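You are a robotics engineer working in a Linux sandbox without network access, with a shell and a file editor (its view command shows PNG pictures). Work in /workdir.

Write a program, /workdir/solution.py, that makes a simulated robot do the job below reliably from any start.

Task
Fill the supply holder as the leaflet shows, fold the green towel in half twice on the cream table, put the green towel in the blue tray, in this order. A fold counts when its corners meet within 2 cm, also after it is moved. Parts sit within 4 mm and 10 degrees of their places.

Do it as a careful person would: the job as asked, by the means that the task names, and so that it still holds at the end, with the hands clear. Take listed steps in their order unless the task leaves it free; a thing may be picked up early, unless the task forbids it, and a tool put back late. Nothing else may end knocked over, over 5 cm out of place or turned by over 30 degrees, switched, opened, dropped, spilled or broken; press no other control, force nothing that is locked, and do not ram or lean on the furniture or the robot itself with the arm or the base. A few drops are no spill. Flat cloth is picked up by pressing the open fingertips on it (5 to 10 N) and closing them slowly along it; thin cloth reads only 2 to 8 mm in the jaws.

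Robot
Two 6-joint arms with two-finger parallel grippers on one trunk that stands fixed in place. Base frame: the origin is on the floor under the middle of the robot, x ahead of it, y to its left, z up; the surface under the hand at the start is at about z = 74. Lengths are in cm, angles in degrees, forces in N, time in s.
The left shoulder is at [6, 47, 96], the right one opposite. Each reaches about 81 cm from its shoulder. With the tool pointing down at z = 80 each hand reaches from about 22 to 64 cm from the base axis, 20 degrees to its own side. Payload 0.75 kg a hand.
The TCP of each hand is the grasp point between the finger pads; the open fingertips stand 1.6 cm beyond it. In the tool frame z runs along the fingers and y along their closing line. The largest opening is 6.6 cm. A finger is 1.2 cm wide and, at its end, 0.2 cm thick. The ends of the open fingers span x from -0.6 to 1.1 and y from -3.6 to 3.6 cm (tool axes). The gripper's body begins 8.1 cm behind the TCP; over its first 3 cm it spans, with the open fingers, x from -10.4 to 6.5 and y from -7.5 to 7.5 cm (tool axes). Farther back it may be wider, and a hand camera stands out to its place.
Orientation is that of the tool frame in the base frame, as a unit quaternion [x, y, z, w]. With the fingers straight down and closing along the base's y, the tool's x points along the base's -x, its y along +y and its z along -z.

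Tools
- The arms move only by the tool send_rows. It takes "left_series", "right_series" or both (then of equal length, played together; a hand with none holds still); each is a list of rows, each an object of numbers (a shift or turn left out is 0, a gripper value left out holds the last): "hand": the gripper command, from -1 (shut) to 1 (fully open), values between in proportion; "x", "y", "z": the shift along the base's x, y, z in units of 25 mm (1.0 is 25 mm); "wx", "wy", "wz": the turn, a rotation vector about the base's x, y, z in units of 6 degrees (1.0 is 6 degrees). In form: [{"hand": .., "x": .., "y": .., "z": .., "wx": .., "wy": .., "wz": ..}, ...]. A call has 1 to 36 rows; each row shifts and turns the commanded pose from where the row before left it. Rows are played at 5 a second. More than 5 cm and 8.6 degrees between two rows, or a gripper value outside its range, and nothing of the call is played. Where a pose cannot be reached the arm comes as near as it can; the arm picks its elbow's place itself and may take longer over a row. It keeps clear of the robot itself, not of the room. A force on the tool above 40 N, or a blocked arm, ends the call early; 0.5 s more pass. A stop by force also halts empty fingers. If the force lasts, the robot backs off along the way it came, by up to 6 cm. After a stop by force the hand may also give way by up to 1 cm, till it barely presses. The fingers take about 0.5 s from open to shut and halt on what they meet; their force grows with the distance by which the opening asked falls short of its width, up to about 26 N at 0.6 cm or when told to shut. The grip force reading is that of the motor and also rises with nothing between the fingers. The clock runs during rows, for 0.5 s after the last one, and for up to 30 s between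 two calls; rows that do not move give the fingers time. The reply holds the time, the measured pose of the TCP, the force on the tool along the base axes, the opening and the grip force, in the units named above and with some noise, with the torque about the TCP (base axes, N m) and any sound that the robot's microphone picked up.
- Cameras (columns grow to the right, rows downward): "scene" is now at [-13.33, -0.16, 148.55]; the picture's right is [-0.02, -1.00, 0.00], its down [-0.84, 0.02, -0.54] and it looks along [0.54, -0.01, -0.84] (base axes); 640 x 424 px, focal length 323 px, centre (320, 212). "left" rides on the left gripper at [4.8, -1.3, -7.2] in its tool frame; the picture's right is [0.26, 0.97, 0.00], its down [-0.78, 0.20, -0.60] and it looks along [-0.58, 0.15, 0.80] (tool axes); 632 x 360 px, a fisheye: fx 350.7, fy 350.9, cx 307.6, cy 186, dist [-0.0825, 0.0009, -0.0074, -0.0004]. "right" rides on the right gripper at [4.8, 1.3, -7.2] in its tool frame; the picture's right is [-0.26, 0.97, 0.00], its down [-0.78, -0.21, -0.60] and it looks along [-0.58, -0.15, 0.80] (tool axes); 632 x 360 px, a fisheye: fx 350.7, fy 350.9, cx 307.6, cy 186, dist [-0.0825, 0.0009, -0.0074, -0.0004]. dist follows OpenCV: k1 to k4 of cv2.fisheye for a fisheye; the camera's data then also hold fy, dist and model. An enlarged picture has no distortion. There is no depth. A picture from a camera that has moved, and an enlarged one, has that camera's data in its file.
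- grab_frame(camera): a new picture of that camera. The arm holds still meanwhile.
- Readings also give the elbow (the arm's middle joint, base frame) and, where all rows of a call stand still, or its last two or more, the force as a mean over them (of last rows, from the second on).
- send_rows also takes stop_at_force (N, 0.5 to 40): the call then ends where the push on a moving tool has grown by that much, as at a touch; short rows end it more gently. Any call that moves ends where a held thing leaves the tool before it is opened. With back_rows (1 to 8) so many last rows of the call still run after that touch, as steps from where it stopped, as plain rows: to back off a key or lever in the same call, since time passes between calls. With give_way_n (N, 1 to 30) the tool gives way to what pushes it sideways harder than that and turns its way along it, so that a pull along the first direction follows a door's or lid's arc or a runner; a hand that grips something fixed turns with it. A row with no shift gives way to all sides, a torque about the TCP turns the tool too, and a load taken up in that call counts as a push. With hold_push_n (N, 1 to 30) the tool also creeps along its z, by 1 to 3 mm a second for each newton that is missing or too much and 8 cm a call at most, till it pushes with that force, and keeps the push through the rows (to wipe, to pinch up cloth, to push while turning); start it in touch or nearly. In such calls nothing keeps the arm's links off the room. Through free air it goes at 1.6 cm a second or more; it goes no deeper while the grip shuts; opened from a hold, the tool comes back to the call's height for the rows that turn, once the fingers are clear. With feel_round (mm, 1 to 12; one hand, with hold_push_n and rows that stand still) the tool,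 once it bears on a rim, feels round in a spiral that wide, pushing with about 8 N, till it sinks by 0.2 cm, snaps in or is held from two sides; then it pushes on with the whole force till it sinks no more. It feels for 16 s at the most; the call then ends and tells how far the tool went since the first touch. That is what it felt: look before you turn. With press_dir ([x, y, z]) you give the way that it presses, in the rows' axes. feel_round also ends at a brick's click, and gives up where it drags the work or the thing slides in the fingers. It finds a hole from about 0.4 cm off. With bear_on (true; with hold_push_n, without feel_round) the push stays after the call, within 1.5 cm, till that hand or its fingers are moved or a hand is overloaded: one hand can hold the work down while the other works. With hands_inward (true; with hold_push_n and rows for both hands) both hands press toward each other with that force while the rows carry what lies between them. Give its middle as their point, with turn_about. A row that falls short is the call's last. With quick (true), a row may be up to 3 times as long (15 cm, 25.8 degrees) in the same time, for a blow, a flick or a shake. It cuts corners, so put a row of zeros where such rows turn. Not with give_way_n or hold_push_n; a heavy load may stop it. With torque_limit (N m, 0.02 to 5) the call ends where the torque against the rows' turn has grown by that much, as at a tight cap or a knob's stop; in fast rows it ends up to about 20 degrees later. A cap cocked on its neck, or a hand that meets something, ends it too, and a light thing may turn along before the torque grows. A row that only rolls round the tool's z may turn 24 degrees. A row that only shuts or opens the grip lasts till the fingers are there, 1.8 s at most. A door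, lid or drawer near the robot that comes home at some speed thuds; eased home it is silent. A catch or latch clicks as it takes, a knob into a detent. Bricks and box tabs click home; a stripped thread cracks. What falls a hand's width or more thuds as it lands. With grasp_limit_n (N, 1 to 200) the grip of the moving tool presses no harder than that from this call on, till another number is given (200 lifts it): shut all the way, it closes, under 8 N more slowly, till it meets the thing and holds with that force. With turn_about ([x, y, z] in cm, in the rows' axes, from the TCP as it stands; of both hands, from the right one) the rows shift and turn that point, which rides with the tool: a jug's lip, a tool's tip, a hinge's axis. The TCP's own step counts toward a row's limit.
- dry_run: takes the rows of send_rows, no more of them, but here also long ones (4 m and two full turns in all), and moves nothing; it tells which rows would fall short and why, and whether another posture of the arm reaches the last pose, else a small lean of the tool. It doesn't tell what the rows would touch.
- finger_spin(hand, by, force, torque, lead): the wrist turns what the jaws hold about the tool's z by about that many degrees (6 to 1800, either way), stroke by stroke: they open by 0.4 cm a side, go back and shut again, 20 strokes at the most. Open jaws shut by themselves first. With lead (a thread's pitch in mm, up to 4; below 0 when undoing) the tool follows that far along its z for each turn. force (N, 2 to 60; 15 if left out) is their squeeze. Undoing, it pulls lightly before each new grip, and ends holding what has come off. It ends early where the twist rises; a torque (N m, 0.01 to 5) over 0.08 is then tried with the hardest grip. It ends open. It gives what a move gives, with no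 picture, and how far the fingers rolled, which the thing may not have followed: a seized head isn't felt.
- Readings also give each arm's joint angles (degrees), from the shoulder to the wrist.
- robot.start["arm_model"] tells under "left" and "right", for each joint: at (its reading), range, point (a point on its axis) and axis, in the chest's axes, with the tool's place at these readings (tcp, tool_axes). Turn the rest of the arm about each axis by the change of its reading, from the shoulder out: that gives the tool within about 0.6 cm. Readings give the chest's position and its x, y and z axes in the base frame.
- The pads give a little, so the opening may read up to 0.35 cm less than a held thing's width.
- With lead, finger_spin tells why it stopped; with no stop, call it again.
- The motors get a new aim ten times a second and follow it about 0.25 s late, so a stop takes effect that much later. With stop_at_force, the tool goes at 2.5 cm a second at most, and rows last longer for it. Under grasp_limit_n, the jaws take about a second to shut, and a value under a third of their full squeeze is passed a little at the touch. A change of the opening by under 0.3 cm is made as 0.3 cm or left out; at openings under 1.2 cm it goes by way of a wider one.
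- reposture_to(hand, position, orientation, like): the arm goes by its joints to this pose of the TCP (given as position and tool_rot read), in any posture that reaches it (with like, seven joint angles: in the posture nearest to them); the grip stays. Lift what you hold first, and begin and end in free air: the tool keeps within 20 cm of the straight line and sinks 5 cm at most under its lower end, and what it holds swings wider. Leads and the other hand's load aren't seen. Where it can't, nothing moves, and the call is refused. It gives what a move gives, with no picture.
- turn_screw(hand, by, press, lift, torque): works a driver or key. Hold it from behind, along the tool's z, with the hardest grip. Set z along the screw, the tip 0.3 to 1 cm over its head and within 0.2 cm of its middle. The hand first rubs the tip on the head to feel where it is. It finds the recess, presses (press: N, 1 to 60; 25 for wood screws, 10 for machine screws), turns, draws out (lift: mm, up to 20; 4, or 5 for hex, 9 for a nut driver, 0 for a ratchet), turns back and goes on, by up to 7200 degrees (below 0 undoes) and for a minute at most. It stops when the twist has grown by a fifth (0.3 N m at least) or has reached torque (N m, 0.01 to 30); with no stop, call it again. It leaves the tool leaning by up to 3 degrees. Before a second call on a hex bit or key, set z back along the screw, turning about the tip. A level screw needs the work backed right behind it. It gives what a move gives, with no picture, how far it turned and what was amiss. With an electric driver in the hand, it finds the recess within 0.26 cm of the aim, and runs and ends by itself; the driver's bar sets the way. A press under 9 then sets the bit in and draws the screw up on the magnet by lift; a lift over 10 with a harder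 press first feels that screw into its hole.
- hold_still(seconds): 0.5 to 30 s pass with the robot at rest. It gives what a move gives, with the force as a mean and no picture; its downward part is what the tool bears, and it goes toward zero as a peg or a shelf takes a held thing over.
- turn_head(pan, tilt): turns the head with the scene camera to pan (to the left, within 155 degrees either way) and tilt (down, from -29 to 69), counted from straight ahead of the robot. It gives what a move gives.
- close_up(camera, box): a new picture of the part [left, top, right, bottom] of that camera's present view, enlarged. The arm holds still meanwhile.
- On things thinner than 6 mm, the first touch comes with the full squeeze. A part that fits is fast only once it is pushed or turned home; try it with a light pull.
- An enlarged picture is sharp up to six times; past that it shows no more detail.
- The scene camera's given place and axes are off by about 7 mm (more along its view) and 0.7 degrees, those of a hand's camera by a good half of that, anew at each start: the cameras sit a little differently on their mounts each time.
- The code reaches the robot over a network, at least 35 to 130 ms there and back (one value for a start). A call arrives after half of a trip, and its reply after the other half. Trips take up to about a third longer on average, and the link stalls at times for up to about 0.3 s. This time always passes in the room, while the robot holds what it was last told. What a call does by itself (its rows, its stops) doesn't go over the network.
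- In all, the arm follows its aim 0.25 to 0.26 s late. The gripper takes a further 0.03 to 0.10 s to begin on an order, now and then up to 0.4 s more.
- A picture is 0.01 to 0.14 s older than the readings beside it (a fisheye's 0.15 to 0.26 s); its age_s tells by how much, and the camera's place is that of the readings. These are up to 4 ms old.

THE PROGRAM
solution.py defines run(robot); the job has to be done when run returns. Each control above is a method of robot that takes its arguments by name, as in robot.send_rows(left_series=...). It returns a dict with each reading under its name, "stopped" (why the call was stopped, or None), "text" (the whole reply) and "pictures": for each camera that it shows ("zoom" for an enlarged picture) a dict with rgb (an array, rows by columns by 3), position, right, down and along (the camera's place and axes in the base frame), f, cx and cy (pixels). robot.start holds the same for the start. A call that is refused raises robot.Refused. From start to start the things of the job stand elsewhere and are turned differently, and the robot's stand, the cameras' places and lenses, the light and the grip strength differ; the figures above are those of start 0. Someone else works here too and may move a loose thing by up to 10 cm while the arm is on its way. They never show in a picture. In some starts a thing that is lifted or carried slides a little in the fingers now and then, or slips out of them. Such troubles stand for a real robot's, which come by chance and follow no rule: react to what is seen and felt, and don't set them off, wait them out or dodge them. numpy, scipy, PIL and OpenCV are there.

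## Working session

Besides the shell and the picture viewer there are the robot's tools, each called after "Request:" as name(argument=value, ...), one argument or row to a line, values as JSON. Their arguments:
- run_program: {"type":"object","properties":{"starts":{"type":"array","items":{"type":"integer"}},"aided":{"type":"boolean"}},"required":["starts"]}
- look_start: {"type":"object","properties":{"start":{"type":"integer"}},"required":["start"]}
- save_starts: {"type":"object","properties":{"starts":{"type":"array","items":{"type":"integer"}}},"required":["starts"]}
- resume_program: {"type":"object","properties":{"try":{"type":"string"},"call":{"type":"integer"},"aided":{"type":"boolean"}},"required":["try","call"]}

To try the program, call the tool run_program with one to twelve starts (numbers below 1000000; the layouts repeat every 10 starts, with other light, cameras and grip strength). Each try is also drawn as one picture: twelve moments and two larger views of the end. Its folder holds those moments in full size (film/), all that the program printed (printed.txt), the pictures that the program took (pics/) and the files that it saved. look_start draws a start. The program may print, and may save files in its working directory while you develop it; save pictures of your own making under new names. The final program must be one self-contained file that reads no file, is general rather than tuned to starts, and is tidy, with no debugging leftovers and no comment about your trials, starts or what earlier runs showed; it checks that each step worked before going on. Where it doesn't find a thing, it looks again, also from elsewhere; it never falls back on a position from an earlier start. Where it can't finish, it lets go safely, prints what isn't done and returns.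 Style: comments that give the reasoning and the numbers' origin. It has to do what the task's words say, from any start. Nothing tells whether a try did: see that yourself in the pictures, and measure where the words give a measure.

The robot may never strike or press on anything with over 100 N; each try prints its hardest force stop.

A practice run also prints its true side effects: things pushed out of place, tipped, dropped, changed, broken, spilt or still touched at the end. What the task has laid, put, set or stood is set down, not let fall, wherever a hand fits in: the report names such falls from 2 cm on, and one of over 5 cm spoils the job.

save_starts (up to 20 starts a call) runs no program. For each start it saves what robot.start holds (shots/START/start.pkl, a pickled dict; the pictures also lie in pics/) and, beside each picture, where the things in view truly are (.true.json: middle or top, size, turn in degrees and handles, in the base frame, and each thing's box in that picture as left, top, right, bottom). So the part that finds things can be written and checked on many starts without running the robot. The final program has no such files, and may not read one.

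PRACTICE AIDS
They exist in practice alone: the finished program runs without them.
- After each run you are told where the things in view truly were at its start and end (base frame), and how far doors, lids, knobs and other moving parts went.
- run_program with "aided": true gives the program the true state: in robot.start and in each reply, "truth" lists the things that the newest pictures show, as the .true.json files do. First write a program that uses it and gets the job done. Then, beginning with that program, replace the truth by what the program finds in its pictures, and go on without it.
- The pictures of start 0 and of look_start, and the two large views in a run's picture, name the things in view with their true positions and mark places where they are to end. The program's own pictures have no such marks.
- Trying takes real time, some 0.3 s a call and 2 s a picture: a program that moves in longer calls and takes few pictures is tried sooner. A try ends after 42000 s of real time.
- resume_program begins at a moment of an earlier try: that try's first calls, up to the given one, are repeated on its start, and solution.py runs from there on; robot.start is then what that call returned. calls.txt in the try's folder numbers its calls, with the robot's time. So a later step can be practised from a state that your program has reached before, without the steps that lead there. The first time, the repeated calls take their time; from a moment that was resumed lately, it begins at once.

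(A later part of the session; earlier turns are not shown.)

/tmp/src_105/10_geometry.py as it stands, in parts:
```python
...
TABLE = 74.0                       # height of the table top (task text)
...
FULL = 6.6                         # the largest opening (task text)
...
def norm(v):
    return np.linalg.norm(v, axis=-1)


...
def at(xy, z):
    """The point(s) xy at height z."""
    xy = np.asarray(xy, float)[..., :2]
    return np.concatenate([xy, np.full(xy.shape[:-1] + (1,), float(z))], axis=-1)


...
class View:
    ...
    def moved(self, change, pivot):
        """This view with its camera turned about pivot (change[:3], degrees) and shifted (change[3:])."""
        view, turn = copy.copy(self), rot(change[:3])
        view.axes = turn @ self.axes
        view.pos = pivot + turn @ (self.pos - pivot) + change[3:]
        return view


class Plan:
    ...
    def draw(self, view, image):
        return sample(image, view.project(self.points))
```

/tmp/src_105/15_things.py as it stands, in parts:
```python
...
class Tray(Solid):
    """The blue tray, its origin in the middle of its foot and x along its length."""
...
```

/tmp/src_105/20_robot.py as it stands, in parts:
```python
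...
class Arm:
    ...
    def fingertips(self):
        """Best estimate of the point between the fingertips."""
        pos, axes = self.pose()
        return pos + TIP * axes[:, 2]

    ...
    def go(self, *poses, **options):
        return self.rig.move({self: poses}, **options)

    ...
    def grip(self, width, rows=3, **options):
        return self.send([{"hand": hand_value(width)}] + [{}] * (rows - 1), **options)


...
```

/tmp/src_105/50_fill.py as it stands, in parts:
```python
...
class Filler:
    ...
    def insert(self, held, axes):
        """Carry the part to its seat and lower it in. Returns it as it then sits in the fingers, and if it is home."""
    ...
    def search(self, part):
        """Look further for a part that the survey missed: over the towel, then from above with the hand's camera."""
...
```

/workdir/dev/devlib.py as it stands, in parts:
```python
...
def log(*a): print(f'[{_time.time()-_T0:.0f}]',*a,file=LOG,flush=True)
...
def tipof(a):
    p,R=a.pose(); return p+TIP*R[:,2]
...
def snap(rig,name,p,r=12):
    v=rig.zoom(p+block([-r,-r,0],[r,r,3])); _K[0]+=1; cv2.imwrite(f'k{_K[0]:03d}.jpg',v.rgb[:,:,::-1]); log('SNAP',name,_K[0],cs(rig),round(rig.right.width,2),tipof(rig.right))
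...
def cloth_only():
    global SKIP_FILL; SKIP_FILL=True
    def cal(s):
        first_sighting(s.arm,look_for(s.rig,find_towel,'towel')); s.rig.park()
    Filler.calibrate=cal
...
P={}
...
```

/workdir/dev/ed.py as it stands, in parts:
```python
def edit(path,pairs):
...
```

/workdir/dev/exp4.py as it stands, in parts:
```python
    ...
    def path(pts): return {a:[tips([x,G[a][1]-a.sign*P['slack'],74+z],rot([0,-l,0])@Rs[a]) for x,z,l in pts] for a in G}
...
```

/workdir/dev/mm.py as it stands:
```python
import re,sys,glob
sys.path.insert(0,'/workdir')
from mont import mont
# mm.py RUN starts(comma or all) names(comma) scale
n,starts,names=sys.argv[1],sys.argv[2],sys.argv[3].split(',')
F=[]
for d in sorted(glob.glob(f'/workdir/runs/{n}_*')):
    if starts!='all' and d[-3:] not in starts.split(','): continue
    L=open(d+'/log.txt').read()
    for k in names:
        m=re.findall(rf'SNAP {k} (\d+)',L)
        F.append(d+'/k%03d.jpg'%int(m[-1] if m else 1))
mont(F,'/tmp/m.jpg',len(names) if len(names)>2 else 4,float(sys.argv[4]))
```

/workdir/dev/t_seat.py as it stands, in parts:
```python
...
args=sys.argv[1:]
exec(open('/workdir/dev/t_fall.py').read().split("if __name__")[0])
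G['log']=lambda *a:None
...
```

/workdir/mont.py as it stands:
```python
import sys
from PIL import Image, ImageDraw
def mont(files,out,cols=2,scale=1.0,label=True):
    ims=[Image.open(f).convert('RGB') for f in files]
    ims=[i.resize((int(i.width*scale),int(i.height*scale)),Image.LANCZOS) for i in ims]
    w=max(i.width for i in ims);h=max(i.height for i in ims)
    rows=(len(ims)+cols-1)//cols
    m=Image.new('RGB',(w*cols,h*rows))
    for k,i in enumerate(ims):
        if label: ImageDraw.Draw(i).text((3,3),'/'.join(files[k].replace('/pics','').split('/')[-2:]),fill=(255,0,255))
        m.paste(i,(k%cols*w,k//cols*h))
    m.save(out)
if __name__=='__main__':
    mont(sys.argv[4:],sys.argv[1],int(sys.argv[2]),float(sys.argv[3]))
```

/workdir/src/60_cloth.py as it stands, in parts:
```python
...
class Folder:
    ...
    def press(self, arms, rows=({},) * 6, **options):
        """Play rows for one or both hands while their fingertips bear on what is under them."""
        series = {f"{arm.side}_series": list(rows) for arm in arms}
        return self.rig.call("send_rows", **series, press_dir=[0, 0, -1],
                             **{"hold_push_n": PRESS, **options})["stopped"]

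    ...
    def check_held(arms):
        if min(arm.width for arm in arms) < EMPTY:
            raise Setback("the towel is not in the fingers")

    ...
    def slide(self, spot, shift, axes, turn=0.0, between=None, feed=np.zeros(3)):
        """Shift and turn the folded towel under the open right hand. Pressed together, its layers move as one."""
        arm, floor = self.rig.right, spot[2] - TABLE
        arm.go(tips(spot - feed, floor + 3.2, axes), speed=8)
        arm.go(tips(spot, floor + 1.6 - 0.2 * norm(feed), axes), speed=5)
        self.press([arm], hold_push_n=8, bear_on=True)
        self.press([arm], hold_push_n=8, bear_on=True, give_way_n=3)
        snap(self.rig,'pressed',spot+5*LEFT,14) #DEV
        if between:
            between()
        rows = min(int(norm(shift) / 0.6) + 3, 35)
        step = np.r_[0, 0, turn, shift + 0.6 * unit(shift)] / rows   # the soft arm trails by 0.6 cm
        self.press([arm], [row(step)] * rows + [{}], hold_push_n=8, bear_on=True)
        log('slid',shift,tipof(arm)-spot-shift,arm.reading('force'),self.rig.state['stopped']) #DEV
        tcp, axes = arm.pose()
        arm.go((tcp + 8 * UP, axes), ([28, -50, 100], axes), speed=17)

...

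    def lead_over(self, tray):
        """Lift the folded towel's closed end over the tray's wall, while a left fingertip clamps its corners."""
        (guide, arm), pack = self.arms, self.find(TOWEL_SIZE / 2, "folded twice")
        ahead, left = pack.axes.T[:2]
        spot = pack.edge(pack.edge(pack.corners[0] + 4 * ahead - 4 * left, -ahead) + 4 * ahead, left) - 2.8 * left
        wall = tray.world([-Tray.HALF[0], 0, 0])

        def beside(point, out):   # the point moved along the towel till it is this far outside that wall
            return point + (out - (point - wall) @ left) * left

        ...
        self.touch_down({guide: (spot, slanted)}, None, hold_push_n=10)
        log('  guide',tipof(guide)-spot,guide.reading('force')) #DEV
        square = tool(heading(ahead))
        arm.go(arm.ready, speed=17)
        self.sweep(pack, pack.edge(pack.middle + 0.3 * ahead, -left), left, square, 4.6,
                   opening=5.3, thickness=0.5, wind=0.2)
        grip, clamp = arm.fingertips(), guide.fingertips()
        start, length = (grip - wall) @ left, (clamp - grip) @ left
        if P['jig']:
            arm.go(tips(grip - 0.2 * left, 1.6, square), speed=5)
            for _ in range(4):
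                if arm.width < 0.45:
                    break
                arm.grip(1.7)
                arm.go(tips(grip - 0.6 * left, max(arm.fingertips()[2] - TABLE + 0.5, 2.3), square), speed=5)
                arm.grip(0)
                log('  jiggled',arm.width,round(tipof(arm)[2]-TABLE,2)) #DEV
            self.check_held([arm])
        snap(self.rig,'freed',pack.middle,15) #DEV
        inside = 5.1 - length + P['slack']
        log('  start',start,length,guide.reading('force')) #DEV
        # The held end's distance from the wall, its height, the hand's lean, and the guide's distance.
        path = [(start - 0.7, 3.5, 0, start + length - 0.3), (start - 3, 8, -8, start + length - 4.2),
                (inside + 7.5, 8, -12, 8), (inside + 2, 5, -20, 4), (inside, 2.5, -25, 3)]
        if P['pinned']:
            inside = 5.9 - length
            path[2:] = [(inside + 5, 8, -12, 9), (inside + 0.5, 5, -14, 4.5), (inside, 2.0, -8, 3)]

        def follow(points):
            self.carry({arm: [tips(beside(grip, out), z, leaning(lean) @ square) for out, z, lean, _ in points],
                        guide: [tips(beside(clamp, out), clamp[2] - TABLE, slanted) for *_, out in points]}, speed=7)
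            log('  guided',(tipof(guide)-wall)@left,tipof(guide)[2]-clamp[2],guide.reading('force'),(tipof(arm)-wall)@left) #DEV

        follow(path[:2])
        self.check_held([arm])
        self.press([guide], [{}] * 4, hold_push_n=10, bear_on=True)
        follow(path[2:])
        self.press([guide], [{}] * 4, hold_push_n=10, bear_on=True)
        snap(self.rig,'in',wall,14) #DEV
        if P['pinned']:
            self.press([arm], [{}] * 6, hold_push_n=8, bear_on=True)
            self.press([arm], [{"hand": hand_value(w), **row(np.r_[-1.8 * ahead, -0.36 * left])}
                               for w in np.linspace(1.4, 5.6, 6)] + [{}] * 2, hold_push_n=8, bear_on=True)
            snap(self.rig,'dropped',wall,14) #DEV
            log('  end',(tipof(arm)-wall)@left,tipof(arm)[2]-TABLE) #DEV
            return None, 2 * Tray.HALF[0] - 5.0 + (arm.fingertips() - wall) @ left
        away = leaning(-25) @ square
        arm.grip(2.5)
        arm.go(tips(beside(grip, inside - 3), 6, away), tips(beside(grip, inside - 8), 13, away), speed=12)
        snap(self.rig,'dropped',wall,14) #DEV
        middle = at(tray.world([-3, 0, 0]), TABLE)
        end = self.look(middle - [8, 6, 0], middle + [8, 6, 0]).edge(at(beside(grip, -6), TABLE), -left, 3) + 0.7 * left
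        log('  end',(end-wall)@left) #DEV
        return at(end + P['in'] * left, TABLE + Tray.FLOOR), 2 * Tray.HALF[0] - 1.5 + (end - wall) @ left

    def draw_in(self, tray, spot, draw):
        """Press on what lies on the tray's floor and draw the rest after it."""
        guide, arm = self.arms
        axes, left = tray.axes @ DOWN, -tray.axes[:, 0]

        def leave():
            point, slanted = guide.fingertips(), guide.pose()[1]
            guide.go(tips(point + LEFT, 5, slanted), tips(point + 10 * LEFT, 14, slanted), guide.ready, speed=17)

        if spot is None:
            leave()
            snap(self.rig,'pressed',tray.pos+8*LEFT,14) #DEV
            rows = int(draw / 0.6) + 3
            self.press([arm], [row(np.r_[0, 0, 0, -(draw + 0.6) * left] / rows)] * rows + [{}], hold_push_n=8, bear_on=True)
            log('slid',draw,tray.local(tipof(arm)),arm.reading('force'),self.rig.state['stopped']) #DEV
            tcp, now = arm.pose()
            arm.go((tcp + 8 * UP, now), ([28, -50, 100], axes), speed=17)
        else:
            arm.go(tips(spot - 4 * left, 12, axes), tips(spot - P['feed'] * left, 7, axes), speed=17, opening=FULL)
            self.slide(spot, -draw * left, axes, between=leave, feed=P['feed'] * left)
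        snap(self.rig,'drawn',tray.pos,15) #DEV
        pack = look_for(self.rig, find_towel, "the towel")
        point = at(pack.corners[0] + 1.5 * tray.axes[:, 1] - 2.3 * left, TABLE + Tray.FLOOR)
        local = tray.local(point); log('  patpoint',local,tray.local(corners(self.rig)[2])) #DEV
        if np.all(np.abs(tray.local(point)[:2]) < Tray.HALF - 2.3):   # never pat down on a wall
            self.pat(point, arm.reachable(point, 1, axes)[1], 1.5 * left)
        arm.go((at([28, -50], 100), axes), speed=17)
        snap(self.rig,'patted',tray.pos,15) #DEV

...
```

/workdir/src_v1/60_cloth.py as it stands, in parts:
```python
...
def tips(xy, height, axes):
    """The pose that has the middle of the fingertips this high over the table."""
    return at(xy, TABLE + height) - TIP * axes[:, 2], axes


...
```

```bash
cd /workdir && cat > /tmp/e.py <<'EOF'
import sys; sys.path.insert(0,'/workdir/dev')
from ed import edit
edit('/workdir/src/60_cloth.py',[
(("        if P['jig']:\n","        snap(self.rig,'freed'"),'''        self.clamp()   # a stop by force in the sweep would have ended the guide's push
        arm.go(tips(grip - 0.2 * left, 1.6, square), speed=5)
        for _ in range(4):
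            if arm.width < 0.45:
                break
            arm.grip(1.7)
            arm.go(tips(grip - 0.6 * left, max(arm.fingertips()[2] - TABLE + 0.5, 2.3), square), speed=5)
            arm.grip(0)
            log('  jiggled',arm.width,round(tipof(arm)[2]-TABLE,2)) #DEV
        self.check_held([arm])
'''),
(("        if P['pinned']:\n            inside","\n        def follow"),""),
("""        self.press([guide], [{}] * 4, hold_push_n=10, bear_on=True)
        follow(path[2:])
        self.press([guide], [{}] * 4, hold_push_n=10, bear_on=True)
""","""        self.clamp()
        follow(path[2:])
        self.clamp()
"""),
(("        if P['pinned']:\n","        away = "),""),
("""    def lead_over(self, tray):""",'''    def clamp(self):
        """Renew the left fingertip's push, which fades when the soft arm is moved."""
        self.press([self.rig.left], [{}] * 4, hold_push_n=10, bear_on=True)

    def lead_over(self, tray):'''),
(("        if spot is None:\n","        snap(self.rig,'drawn'"),"""        arm.go(tips(spot - 4 * left, 12, axes), tips(spot - P['feed'] * left, 7, axes), speed=17, opening=FULL)
        self.slide(spot, -draw * left, axes, between=leave, feed=P['feed'] * left)
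"""),
("        return at(end + P['in'] * left, TABLE + Tray.FLOOR), 2","        return at(beside(end, min((end - wall) @ left + P['in'], -6.5)), TABLE + Tray.FLOOR), 2"),
("floor + 1.6 - 0.2 * norm(feed), axes","floor + (1.3 if feed.any() else 1.6), axes"),
])
EOF
python3 /tmp/e.py
cat > dev/exp60.py <<'EOF'
_run=run
def record(*a,**k): pass
def run(robot):
    P.update(draw(robot,feed=[1.1,1.4,1.7,2.0,2.3,2.6],**{'in':[3,3.5,4,4.5]}),short=3.45,slack=-4.2,quick=1)
    log('VAR',P)
    cloth_only(); return _run(robot)
EOF
./build.sh dev/exp60.py && python3 dev/mock.py 2>&1 | tail -2; python3 dev/lint.py
```

```text
Stopped: quick. Not done: put it in the tray.
mock ok, calls 164
undefined {'CAL'}
unused ['st', 'fold_err', 'tpart', 'loadcal', 'saveview', 'after', 'rel']
self? set()
```

Request:
run_program(
  starts=[492,493,494,495,496,497,498,499,600,601,602,607],
  aided=true,
)

```text
start 492: the program ran to its end; ended at 291 s after 200 calls; force stops 0; side effects: towel tray was pushed out of place; picture: runs/107_start492/film.png
truly, at the start (base frame, cm): green wire spool middle [55.9, 51.4, 75.5], turned 69.0 degrees; red wire spool middle [49.5, 28.3, 75.5], turned -66.0 degrees; black wire spool middle [38.4, 42.5, 75.5], turned -151.0 degrees; glue bottle middle [38.4, 33.8, 77.9], turned 65.0 degrees; blue fuse jar middle [33.7, 53.8, 76.1], turned 80.0 degrees; yellow grease pot middle [43.2, 53.1, 75.6], turned -28.0 degrees; green towel middle [51.9, 0.5, 74.1], its own corners [[34.6, 18.9, 74.1], [40.8, -20.8, 74.1], [68.3, -17.5, 74.1], [62.1, 22.1, 74.1]], 100% lying open; cream table top [65.0, 1.5, 74.0], turned -90.0 degrees; towel tray top [50.0, -33.0, 74.4], turned -90.0 degrees
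truly, at the end (base frame, cm): green wire spool middle [55.9, 51.4, 75.5], turned 69.0 degrees; red wire spool middle [49.5, 28.3, 75.5], turned -66.0 degrees; black wire spool middle [38.4, 42.5, 75.5], turned -151.0 degrees; glue bottle middle [38.4, 33.8, 77.9], turned 65.0 degrees; blue fuse jar middle [33.7, 53.8, 76.1], turned 80.0 degrees; yellow grease pot middle [43.2, 53.1, 75.6], turned -28.0 degrees; green towel middle [42.5, -26.2, 74.8], its own corners [[37.1, -15.1, 74.7], [37.4, -15.9, 74.8], [37.0, -16.7, 75.8], [37.2, -16.1, 74.5]], 27% lying open; cream table top [65.0, 1.5, 74.0], turned -90.0 degrees; towel tray top [42.3, -27.5, 74.4], turned -180.0 degrees; blue tray middle [42.3, -27.5, 75.7], turned -180.0 degrees
Stopped: quick. Not done: put it in the tray.

start 493: the program ran to its end; ended at 278 s after 197 calls; force stops 0; side effects: towel tray was pushed out of place; picture: runs/107_start493/film.png
truly, at the start (base frame, cm): green wire spool middle [32.6, 54.3, 75.5], turned -175.0 degrees; red wire spool middle [37.7, 35.2, 75.5], turned -91.0 degrees; black wire spool middle [39.2, 27.8, 75.5], turned 89.0 degrees; glue bottle middle [47.2, 51.1, 77.9], turned -42.0 degrees; blue fuse jar middle [44.4, 42.1, 76.1], turned -132.0 degrees; yellow grease pot middle [30.3, 42.2, 75.6], turned -99.0 degrees; green towel middle [46.2, -1.3, 74.1], its own corners [[30.3, 18.3, 74.1], [33.5, -21.7, 74.1], [61.2, -20.5, 74.1], [58.0, 19.5, 74.1]], 100% lying open; cream table top [60.0, 1.5, 74.0], turned -90.0 degrees; towel tray top [45.0, -33.0, 74.4], turned -90.0 degrees; blue tray middle [45.0, -33.0, 75.7], turned -90.0 degrees
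truly, at the end (base frame, cm): green wire spool middle [32.6, 54.3, 75.5], turned -175.0 degrees; red wire spool middle [37.7, 35.2, 75.5], turned -91.0 degrees; black wire spool middle [39.2, 27.8, 75.5], turned 89.0 degrees; glue bottle middle [47.2, 51.1, 77.9], turned -42.0 degrees; blue fuse jar middle [44.4, 42.1, 76.1], turned -132.0 degrees; yellow grease pot middle [30.3, 42.2, 75.6], turned -99.0 degrees; green towel middle [39.9, -26.1, 74.8], its own corners [[35.0, -15.5, 74.7], [35.2, -15.6, 74.8], [34.6, -16.3, 75.6], [34.7, -16.5, 74.5]], 27% lying open; cream table top [60.0, 1.5, 74.0], turned -90.0 degrees; towel tray top [40.1, -28.1, 74.4], turned 180.0 degrees; blue tray middle [40.1, -28.1, 75.7], turned 180.0 degrees
Stopped: quick. Not done: put it in the tray.

start 494: the program ran to its end; ended at 296 s after 213 calls; force stops 0; side effects: towel tray was pushed out of place; picture: runs/107_start494/film.png
truly, at the start (base frame, cm): green wire spool middle [44.1, 29.9, 75.5], turned 84.0 degrees; red wire spool middle [34.8, 27.6, 75.5], turned 148.0 degrees; black wire spool middle [34.0, 43.8, 75.5], turned 72.0 degrees; glue bottle middle [42.9, 53.7, 77.9], turned -149.0 degrees; blue fuse jar middle [55.1, 51.4, 76.1], turned 86.0 degrees; yellow grease pot middle [30.4, 36.1, 75.6], turned 148.0 degrees; green towel middle [47.6, -1.1, 74.1], its own corners [[31.8, 18.6, 74.1], [34.8, -21.4, 74.1], [62.5, -20.3, 74.1], [59.5, 19.7, 74.1]], 100% lying open; cream table top [60.0, 1.5, 74.0], turned -90.0 degrees; towel tray top [45.0, -33.0, 74.4], turned -90.0 degrees
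truly, at the end (base frame, cm): green wire spool middle [44.1, 29.9, 75.5], turned 84.0 degrees; red wire spool middle [34.8, 27.6, 75.5], turned 148.0 degrees; black wire spool middle [34.0, 43.8, 75.5], turned 72.0 degrees; glue bottle middle [42.9, 53.7, 77.9], turned -149.0 degrees; blue fuse jar middle [55.1, 51.4, 76.1], turned 86.0 degrees; yellow grease pot middle [30.4, 36.1, 75.6], turned 148.0 degrees; green towel middle [40.5, -26.9, 74.8], its own corners [[36.0, -15.9, 74.7], [35.8, -16.3, 74.9], [35.2, -17.1, 75.7], [36.4, -16.3, 74.5]], 27% lying open; cream table top [60.0, 1.5, 74.0], turned -90.0 degrees; towel tray top [40.9, -28.1, 74.4], turned 178.0 degrees; blue tray middle [40.9, -28.1, 75.7], turned 178.0 degrees
Stopped: quick. Not done: put it in the tray.

start 495: the program ran to its end; ended at 278 s after 197 calls; force stops 0; side effects: towel tray was pushed out of place; picture: runs/107_start495/film.png
truly, at the start (base frame, cm): green wire spool middle [48.8, 53.8, 75.5], turned -96.0 degrees; red wire spool middle [43.6, 30.4, 75.5], turned 112.0 degrees; black wire spool middle [36.6, 29.2, 75.5], turned -179.0 degrees; glue bottle middle [39.0, 47.2, 77.9], turned -130.0 degrees; blue fuse jar middle [27.7, 30.0, 76.1], turned -71.0 degrees; yellow grease pot middle [38.2, 39.0, 75.6], turned 31.0 degrees; green towel middle [50.7, 0.0, 74.1], its own corners [[35.8, 20.4, 74.1], [37.0, -19.7, 74.1], [64.7, -19.9, 74.1], [63.5, 20.2, 74.1]], 100% lying open; cream table top [60.0, 1.5, 74.0], turned -90.0 degrees; towel tray top [45.0, -33.0, 74.4], turned -90.0 degrees; blue tray middle [45.0, -33.0, 75.7], turned -90.0 degrees
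truly, at the end (base frame, cm): green wire spool middle [48.8, 53.8, 75.5], turned -96.0 degrees; red wire spool middle [43.6, 30.4, 75.5], turned 112.0 degrees; black wire spool middle [36.6, 29.2, 75.5], turned -179.0 degrees; glue bottle middle [39.0, 47.2, 77.9], turned -130.0 degrees; blue fuse jar middle [27.7, 30.0, 76.1], turned -71.0 degrees; yellow grease pot middle [38.2, 39.0, 75.6], turned 31.0 degrees; green towel middle [40.4, -27.0, 74.8], its own corners [[33.9, -17.4, 74.7], [34.1, -17.4, 74.9], [33.8, -18.0, 75.6], [34.4, -17.4, 74.5]], 26% lying open; cream table top [60.0, 1.5, 74.0], turned -90.0 degrees; towel tray top [40.5, -30.0, 74.4], turned -180.0 degrees; blue tray middle [40.5, -30.0, 75.7], turned -180.0 degrees
Stopped: quick. Not done: put it in the tray.

start 496: the program ran to its end; ended at 298 s after 203 calls; force stops 0; side effects: towel tray was pushed out of place; picture: runs/107_start496/film.png
truly, at the start (base frame, cm): green wire spool middle [37.6, 50.0, 75.5], turned 9.0 degrees; red wire spool middle [33.7, 41.1, 75.5], turned 110.0 degrees; black wire spool middle [39.0, 30.3, 75.5], turned -22.0 degrees; glue bottle middle [30.3, 33.9, 77.9], turned 122.0 degrees; blue fuse jar middle [26.6, 51.7, 76.1], turned -160.0 degrees; yellow grease pot middle [26.2, 41.6, 75.6], turned 119.0 degrees; green towel middle [43.9, 1.6, 74.1], its own corners [[30.1, 22.7, 74.1], [29.3, -17.4, 74.1], [57.0, -19.0, 74.1], [57.8, 21.1, 74.1]], 100% lying open; cream table top [55.0, 1.5, 74.0], turned -90.0 degrees; towel tray top [40.0, -33.0, 74.4], turned -90.0 degrees; blue tray middle [40.0, -33.0, 75.7], turned -90.0 degrees; leaflet middle [71.9, 22.1, 87.3], turned -93.0 degrees
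truly, at the end (base frame, cm): green wire spool middle [37.6, 50.0, 75.5], turned 9.0 degrees; red wire spool middle [33.7, 41.1, 75.5], turned 110.0 degrees; black wire spool middle [39.0, 30.3, 75.5], turned -22.0 degrees; glue bottle middle [30.3, 33.9, 77.9], turned 122.0 degrees; blue fuse jar middle [26.6, 51.7, 76.1], turned -160.0 degrees; yellow grease pot middle [26.2, 41.6, 75.6], turned 119.0 degrees; green towel middle [41.1, -28.4, 74.8], its own corners [[35.1, -17.7, 74.7], [35.6, -18.2, 74.8], [35.0, -19.3, 75.9], [35.6, -18.4, 74.5]], 27% lying open; cream table top [55.0, 1.5, 74.0], turned -90.0 degrees; towel tray top [40.9, -29.0, 74.4], turned -179.0 degrees; blue tray middle [40.9, -29.0, 75.7], turned -179.0 degrees
Stopped: quick. Not done: put it in the tray.

start 497: the program ran to its end; ended at 281 s after 199 calls; force stops 0; side effects: towel tray was pushed out of place; picture: runs/107_start497/film.png
truly, at the start (base frame, cm): green wire spool middle [46.6, 47.4, 75.5], turned 171.0 degrees; red wire spool middle [42.5, 29.0, 75.5], turned -100.0 degrees; black wire spool middle [51.5, 30.7, 75.5], turned -166.0 degrees; glue bottle middle [49.1, 37.0, 77.9], turned -175.0 degrees; blue fuse jar middle [42.7, 37.4, 76.1], turned 32.0 degrees; yellow grease pot middle [62.8, 51.9, 75.6], turned 32.0 degrees; green towel middle [52.9, -1.1, 74.1], its own corners [[37.3, 18.7, 74.1], [40.0, -21.3, 74.1], [67.6, -20.5, 74.1], [65.0, 19.5, 74.1]], 100% lying open; cream table top [70.0, 1.5, 74.0], turned -90.0 degrees; towel tray top [55.0, -33.0, 74.4], turned -90.0 degrees; blue tray middle [55.0, -33.0, 75.7], turned -90.0 degrees
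truly, at the end (base frame, cm): green wire spool middle [46.6, 47.4, 75.5], turned 171.0 degrees; red wire spool middle [42.5, 29.0, 75.5], turned -100.0 degrees; black wire spool middle [51.5, 30.7, 75.5], turned -166.0 degrees; glue bottle middle [49.1, 37.0, 77.9], turned -175.0 degrees; blue fuse jar middle [42.7, 37.4, 76.1], turned 32.0 degrees; yellow grease pot middle [62.8, 51.9, 75.6], turned 32.0 degrees; green towel middle [45.1, -26.7, 74.8], its own corners [[39.3, -16.7, 74.7], [39.5, -16.7, 74.9], [38.8, -17.6, 75.6], [39.5, -16.9, 74.5]], 26% lying open; cream table top [70.0, 1.5, 74.0], turned -90.0 degrees; towel tray top [45.9, -29.4, 74.4], turned 179.0 degrees; blue tray middle [45.9, -29.4, 75.7], turned 179.0 degrees
Stopped: quick. Not done: put it in the tray.

start 498: the program ran to its end; ended at 281 s after 197 calls; force stops 0; side effects: towel tray was pushed out of place; picture: runs/107_start498/film.png
truly, at the start (base frame, cm): green wire spool middle [39.7, 51.2, 75.5], turned 84.0 degrees; red wire spool middle [38.2, 42.1, 75.5], turned 133.0 degrees; black wire spool middle [41.4, 32.9, 75.5], turned 86.0 degrees; glue bottle middle [31.3, 30.3, 77.9], turned 83.0 degrees; blue fuse jar middle [29.2, 47.0, 76.1], turned -40.0 degrees; yellow grease pot middle [50.6, 53.5, 75.6], turned 106.0 degrees; green towel middle [48.8, 1.0, 74.1], its own corners [[30.9, 18.8, 74.1], [38.3, -20.6, 74.1], [65.7, -16.5, 74.1], [58.3, 22.9, 74.1]], 100% lying open; cream table top [60.0, 1.5, 74.0], turned -90.0 degrees; towel tray top [45.0, -33.0, 74.4], turned -90.0 degrees; leaflet middle [74.4, 31.2, 87.3], turned -90.0 degrees; blue tray middle [45.0, -33.0, 75.7], turned -90.0 degrees
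truly, at the end (base frame, cm): green wire spool middle [39.7, 51.2, 75.5], turned 84.0 degrees; red wire spool middle [38.2, 42.1, 75.5], turned 133.0 degrees; black wire spool middle [41.4, 32.9, 75.5], turned 86.0 degrees; glue bottle middle [31.3, 30.3, 77.9], turned 83.0 degrees; blue fuse jar middle [29.2, 47.0, 76.1], turned -40.0 degrees; yellow grease pot middle [50.6, 53.5, 75.6], turned 106.0 degrees; green towel middle [40.9, -28.0, 74.8], its own corners [[35.9, -16.9, 74.7], [36.1, -17.5, 74.8], [35.8, -18.0, 75.7], [35.9, -17.9, 74.5]], 27% lying open; cream table top [60.0, 1.5, 74.0], turned -90.0 degrees; towel tray top [40.9, -29.2, 74.4], turned 179.0 degrees; blue tray middle [40.9, -29.2, 75.7], turned 179.0 degrees
Stopped: quick. Not done: put it in the tray.

start 499: the program ran to its end; ended at 277 s after 203 calls; force stops 0; side effects: towel tray was pushed out of place; picture: runs/107_start499/film.png
truly, at the start (base frame, cm): green wire spool middle [34.6, 45.2, 75.5], turned -155.0 degrees; red wire spool middle [45.6, 41.2, 75.5], turned 103.0 degrees; black wire spool middle [43.0, 30.3, 75.5], turned 171.0 degrees; glue bottle middle [30.0, 38.4, 77.9], turned 22.0 degrees; blue fuse jar middle [39.7, 55.8, 76.1], turned 141.0 degrees; yellow grease pot middle [34.4, 28.7, 75.6], turned -28.0 degrees; green towel middle [44.9, -0.4, 74.1], its own corners [[27.9, 18.3, 74.1], [33.4, -21.4, 74.1], [60.9, -18.7, 74.1], [55.5, 21.0, 74.1]], 100% lying open; cream table top [60.0, 1.5, 74.0], turned -90.0 degrees; towel tray top [45.0, -33.0, 74.4], turned -90.0 degrees
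truly, at the end (base frame, cm): green wire spool middle [34.6, 45.2, 75.5], turned -155.0 degrees; red wire spool middle [45.6, 41.2, 75.5], turned 103.0 degrees; black wire spool middle [43.0, 30.3, 75.5], turned 171.0 degrees; glue bottle middle [30.0, 38.4, 77.9], turned 22.0 degrees; blue fuse jar middle [39.7, 55.8, 76.1], turned 141.0 degrees; yellow grease pot middle [34.4, 28.7, 75.6], turned -28.0 degrees; green towel middle [42.1, -26.9, 74.8], its own corners [[36.8, -16.0, 74.7], [37.0, -16.5, 74.8], [36.3, -17.4, 75.7], [37.5, -16.7, 74.5]], 27% lying open; cream table top [60.0, 1.5, 74.0], turned -90.0 degrees; towel tray top [41.9, -27.9, 74.4], turned -179.0 degrees; blue tray middle [41.9, -27.9, 75.7], turned -179.0 degrees
Stopped: quick. Not done: put it in the tray.

start 600: the program ran to its end; ended at 275 s after 197 calls; force stops 0; side effects: towel tray was pushed out of place; picture: runs/107_start600/film.png
truly, at the start (base frame, cm): green wire spool middle [43.4, 43.1, 75.5], turned -92.0 degrees; red wire spool middle [40.3, 54.5, 75.5], turned -176.0 degrees; black wire spool middle [36.3, 27.5, 75.5], turned -26.0 degrees; glue bottle middle [49.8, 50.3, 77.9], turned -51.0 degrees; blue fuse jar middle [36.3, 34.7, 76.1], turned -118.0 degrees; yellow grease pot middle [34.6, 42.6, 75.6], turned 12.0 degrees; green towel middle [42.1, 2.2, 74.1], its own corners [[26.1, 21.8, 74.1], [29.5, -18.2, 74.1], [57.2, -16.9, 74.1], [53.8, 23.0, 74.1]], 100% lying open; cream table top [60.0, 1.5, 74.0], turned -90.0 degrees; towel tray top [45.0, -33.0, 74.4], turned -90.0 degrees; leaflet middle [75.4, 29.7, 87.3], turned -102.0 degrees; blue tray middle [45.0, -33.0, 75.7], turned -90.0 degrees
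truly, at the end (base frame, cm): green wire spool middle [43.4, 43.1, 75.5], turned -92.0 degrees; red wire spool middle [40.3, 54.5, 75.5], turned -176.0 degrees; black wire spool middle [36.3, 27.5, 75.5], turned -26.0 degrees; glue bottle middle [49.8, 50.3, 77.9], turned -51.0 degrees; blue fuse jar middle [36.3, 34.7, 76.1], turned -118.0 degrees; yellow grease pot middle [34.6, 42.6, 75.6], turned 12.0 degrees; green towel middle [40.4, -27.4, 74.7], its own corners [[35.2, -16.8, 74.6], [35.5, -17.2, 74.9], [35.3, -17.7, 75.7], [35.2, -17.5, 74.5]], 27% lying open; cream table top [60.0, 1.5, 74.0], turned -90.0 degrees; towel tray top [40.8, -29.6, 74.4], turned 179.0 degrees; blue tray middle [40.8, -29.6, 75.7], turned 179.0 degrees
Stopped: quick. Not done: put it in the tray.

start 601: the program ran to its end; ended at 287 s after 200 calls; force stops 0; side effects: towel tray was pushed out of place; picture: runs/107_start601/film.png
truly, at the start (base frame, cm): green wire spool middle [42.2, 47.9, 75.5], turned -106.0 degrees; red wire spool middle [43.5, 39.5, 75.5], turned 169.0 degrees; black wire spool middle [41.1, 29.8, 75.5], turned 156.0 degrees; glue bottle middle [32.7, 34.9, 77.9], turned -107.0 degrees; blue fuse jar middle [29.2, 43.0, 76.1], turned 176.0 degrees; yellow grease pot middle [32.2, 53.2, 75.6], turned 138.0 degrees; green towel middle [50.4, 0.6, 74.1], its own corners [[35.0, 20.6, 74.1], [37.2, -19.4, 74.1], [64.9, -19.0, 74.1], [62.7, 21.1, 74.1]], 100% lying open; cream table top [60.0, 1.5, 74.0], turned -90.0 degrees; towel tray top [45.0, -33.0, 74.4], turned -90.0 degrees; blue tray middle [45.0, -33.0, 75.7], turned -90.0 degrees
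truly, at the end (base frame, cm): green wire spool middle [42.2, 47.9, 75.5], turned -106.0 degrees; red wire spool middle [43.5, 39.5, 75.5], turned 169.0 degrees; black wire spool middle [41.1, 29.8, 75.5], turned 156.0 degrees; glue bottle middle [32.7, 34.9, 77.9], turned -107.0 degrees; blue fuse jar middle [29.2, 43.0, 76.1], turned 176.0 degrees; yellow grease pot middle [32.2, 53.2, 75.6], turned 138.0 degrees; green towel middle [40.7, -25.5, 74.8], its own corners [[34.6, -15.8, 76.0], [35.0, -15.9, 76.0], [34.9, -16.1, 76.4], [34.9, -16.1, 74.5]], 26% lying open; cream table top [60.0, 1.5, 74.0], turned -90.0 degrees; towel tray top [40.4, -28.4, 74.4], turned 180.0 degrees; blue tray middle [40.4, -28.4, 75.7], turned 180.0 degrees
Stopped: quick. Not done: put it in the tray.

start 602: the program ran to its end; ended at 286 s after 203 calls; force stops 0; side effects: towel tray was pushed out of place; picture: runs/107_start602/film.png
truly, at the start (base frame, cm): green wire spool middle [55.9, 51.4, 75.5], turned 69.0 degrees; red wire spool middle [49.5, 28.3, 75.5], turned -66.0 degrees; black wire spool middle [38.4, 42.5, 75.5], turned -151.0 degrees; glue bottle middle [38.4, 33.8, 77.9], turned 65.0 degrees; blue fuse jar middle [33.7, 53.8, 76.1], turned 80.0 degrees; yellow grease pot middle [43.2, 53.1, 75.6], turned -28.0 degrees; green towel middle [51.9, 0.5, 74.1], its own corners [[34.6, 18.9, 74.1], [40.8, -20.8, 74.1], [68.3, -17.5, 74.1], [62.1, 22.1, 74.1]], 100% lying open; cream table top [65.0, 1.5, 74.0], turned -90.0 degrees; towel tray top [50.0, -33.0, 74.4], turned -90.0 degrees; blue tray middle [50.0, -33.0, 75.7], turned -90.0 degrees
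truly, at the end (base frame, cm): green wire spool middle [55.9, 51.4, 75.5], turned 69.0 degrees; red wire spool middle [49.5, 28.3, 75.5], turned -66.0 degrees; black wire spool middle [38.4, 42.5, 75.5], turned -151.0 degrees; glue bottle middle [38.4, 33.8, 77.9], turned 65.0 degrees; blue fuse jar middle [33.7, 53.8, 76.1], turned 80.0 degrees; yellow grease pot middle [43.2, 53.1, 75.6], turned -28.0 degrees; green towel middle [40.5, -27.5, 74.8], its own corners [[35.0, -16.5, 74.7], [35.4, -17.2, 74.8], [35.2, -17.9, 75.8], [35.2, -17.5, 74.5]], 27% lying open; cream table top [65.0, 1.5, 74.0], turned -90.0 degrees; towel tray top [40.5, -29.2, 74.4], turned 179.0 degrees; blue tray middle [40.5, -29.2, 75.7], turned 179.0 degrees
Stopped: quick. Not done: put it in the tray.

start 607: the program ran to its end; ended at 287 s after 203 calls; force stops 0; side effects: towel tray was pushed out of place; picture: runs/107_start607/film.png
truly, at the start (base frame, cm): green wire spool middle [46.6, 47.5, 75.5], turned 171.0 degrees; red wire spool middle [42.5, 29.1, 75.5], turned -100.0 degrees; black wire spool middle [51.5, 30.7, 75.5], turned -166.0 degrees; glue bottle middle [49.1, 37.0, 77.9], turned -175.0 degrees; blue fuse jar middle [42.7, 37.4, 76.1], turned 32.0 degrees; yellow grease pot middle [62.8, 51.9, 75.6], turned 32.0 degrees; green towel middle [52.9, -1.1, 74.1], its own corners [[37.2, 18.7, 74.1], [40.0, -21.3, 74.1], [67.7, -20.4, 74.1], [64.9, 19.6, 74.1]], 100% lying open; cream table top [70.0, 1.5, 74.0], turned -90.0 degrees; towel tray top [55.0, -33.0, 74.4], turned -90.0 degrees; blue tray middle [55.0, -33.0, 75.7], turned -90.0 degrees
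truly, at the end (base frame, cm): green wire spool middle [46.6, 47.5, 75.5], turned 171.0 degrees; red wire spool middle [42.5, 29.1, 75.5], turned -100.0 degrees; black wire spool middle [51.5, 30.7, 75.5], turned -166.0 degrees; glue bottle middle [49.1, 37.0, 77.9], turned -175.0 degrees; blue fuse jar middle [42.7, 37.4, 76.1], turned 32.0 degrees; yellow grease pot middle [62.8, 51.9, 75.6], turned 32.0 degrees; green towel middle [46.6, -24.8, 74.8], its own corners [[41.4, -15.4, 76.5], [41.0, -15.6, 75.4], [40.2, -16.3, 75.7], [42.2, -15.3, 76.0]], 26% lying open; cream table top [70.0, 1.5, 74.0], turned -90.0 degrees; towel tray top [46.8, -27.9, 74.4], turned -179.0 degrees; blue tray middle [46.8, -27.9, 75.7], turned -179.0 degrees
Stopped: quick. Not done: put it in the tray.
```

```bash
cd /workdir && cat > dev/t8.py <<'EOF'
import glob,re,sys,numpy as np
def C(l):
    m=re.search(r'(\[[^\[\]]*\])\+(\[\[.*\]\]) max (\S+) top (\S+)',l); return (np.array(eval(m.group(2))),m.group(3),np.array(eval(m.group(1)))) if m else None
f=lambda c:' '.join('%4.1f'%v for v in c)
rows=[]
for n in sys.argv[1:]:
  for d in sorted(glob.glob(f'runs/{n}_*')):
    L=open(d+'/log.txt').read().split('\n'); g=lambda p,k=0:([l for l in L if p in l] or [''])[k]
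    P=eval(g('VAR').split('VAR')[1]) if g('VAR') else {}
    a,b=C(g('SEEN folded twice')),C(g('SNAP END',-1) or g('SNAP patted',-1))
    tr=[re.sub(r'.*(SETBACK|TROUBLE)',r'\1',l)[:60] for l in L if ('SETBACK' in l or 'TROUBLE' in l) and 'quick' not in l]
    if not(a and b): print(d[5:],a and a[1],tr); continue
    end=re.search(r'end (\S+)',g('  end ',-1)); sl=re.search(r'slid \[([^\]]*)\] \[([^\]]*)\]',g('slid',-1))
    rows.append((P.get('feed',0),f"{d[5:8]} {d[-3:]} "+' '.join(f'{k}={v}' for k,v in P.items() if k not in('quick','slack','short'))+f" jig{sum('jiggled' in l for l in L)} end {float(end.group(1)):.1f} | table {f(a[0][:,1])} ={a[1]} | dy {f(b[0][:,1]-a[0][:,1])} | C2 {f(b[0][1])} C3x {b[0][2][0]} z0 {b[2][2]} ={b[1]} {tr or ''}"))
for r in sorted(rows): print(r[1])
EOF
python3 dev/t8.py 107; python3 dev/mm.py 107 601,607,496,495 dropped,pressed,drawn,patted 0.7
```

```text
107 492 feed=1.4 in=4 jig1 end -10.3 | table -0.7 -0.9 -1.5 =1.5 | dy -0.1 -0.7  0.5 | C2 -0.1 -1.6  1.1 C3x 0.1 z0 74.7 =1.9 
107 493 feed=1.4 in=4 jig0 end -11.4 | table -0.5 -0.9 -1.4 =1.6 | dy  0.4  0.1  0.4 | C2 -0.4 -0.8  0.9 C3x -0.3 z0 74.7 =1.3 
107 496 feed=1.4 in=3 jig2 end -9.7 | table  0.0 -0.6 -1.2 =1.3 | dy -0.5 -1.0  0.5 | C2 -0.1 -1.6  1.2 C3x 0.5 z0 74.7 =2.0 
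107 602 feed=1.4 in=3 jig2 end -11.2 | table -0.4 -0.7 -1.3 =1.4 | dy -0.3 -0.7  0.3 | C2  0.2 -1.4  1.1 C3x 0.2 z0 74.7 =1.8 
107 607 feed=1.4 in=4.5 jig2 end -11.3 | table -0.7 -0.9 -1.2 =1.3 | dy  0.5  0.0  1.3 | C2 -1.2 -0.9 -0.8 C3x 0.8 z0 76.5 =2.3 
107 499 feed=1.7 in=4 jig2 end -10.7 | table -0.2 -0.5 -1.3 =1.5 | dy -0.3 -0.9  0.6 | C2 -0.5 -1.4  1.0 C3x 0.7 z0 74.7 =1.8 
107 600 feed=1.7 in=3 jig0 end -11.3 | table  0.1 -0.4 -1.3 =1.8 | dy -0.5 -0.5  0.6 | C2  0.1 -0.9  1.1 C3x 0.0 z0 74.6 =1.4 
107 495 feed=2.0 in=4.5 jig0 end -11.7 | table -0.4 -0.8 -1.3 =1.3 | dy  0.4  0.2  1.3 | C2 -0.1 -0.6  0.9 C3x 0.5 z0 74.7 =1.4 
107 601 feed=2.0 in=4.5 jig1 end -11.3 | table  0.1 -0.1 -1.4 =1.8 | dy -0.2 -0.2  1.1 | C2  0.3 -0.3  0.4 C3x 0.3 z0 76.0 =1.9 
107 494 feed=2.3 in=4.5 jig2 end -10.4 | table -0.1 -0.6 -1.7 =1.7 | dy -0.3 -0.6  1.3 | C2 -0.8 -1.2  1.0 C3x 0.4 z0 74.7 =1.9 
107 497 feed=2.3 in=3 jig0 end -12.8 | table -0.3 -0.8 -1.5 =1.5 | dy  0.3 -0.1  1.3 | C2 -0.5 -0.9  0.9 C3x 0.2 z0 74.7 =1.5 
107 498 feed=2.3 in=3 jig0 end -11.0 | table  0.0 -0.3 -1.3 =1.5 | dy -0.6 -0.8  0.3 | C2 -0.1 -1.1  1.0 C3x 0.0 z0 74.7 =1.5 
```

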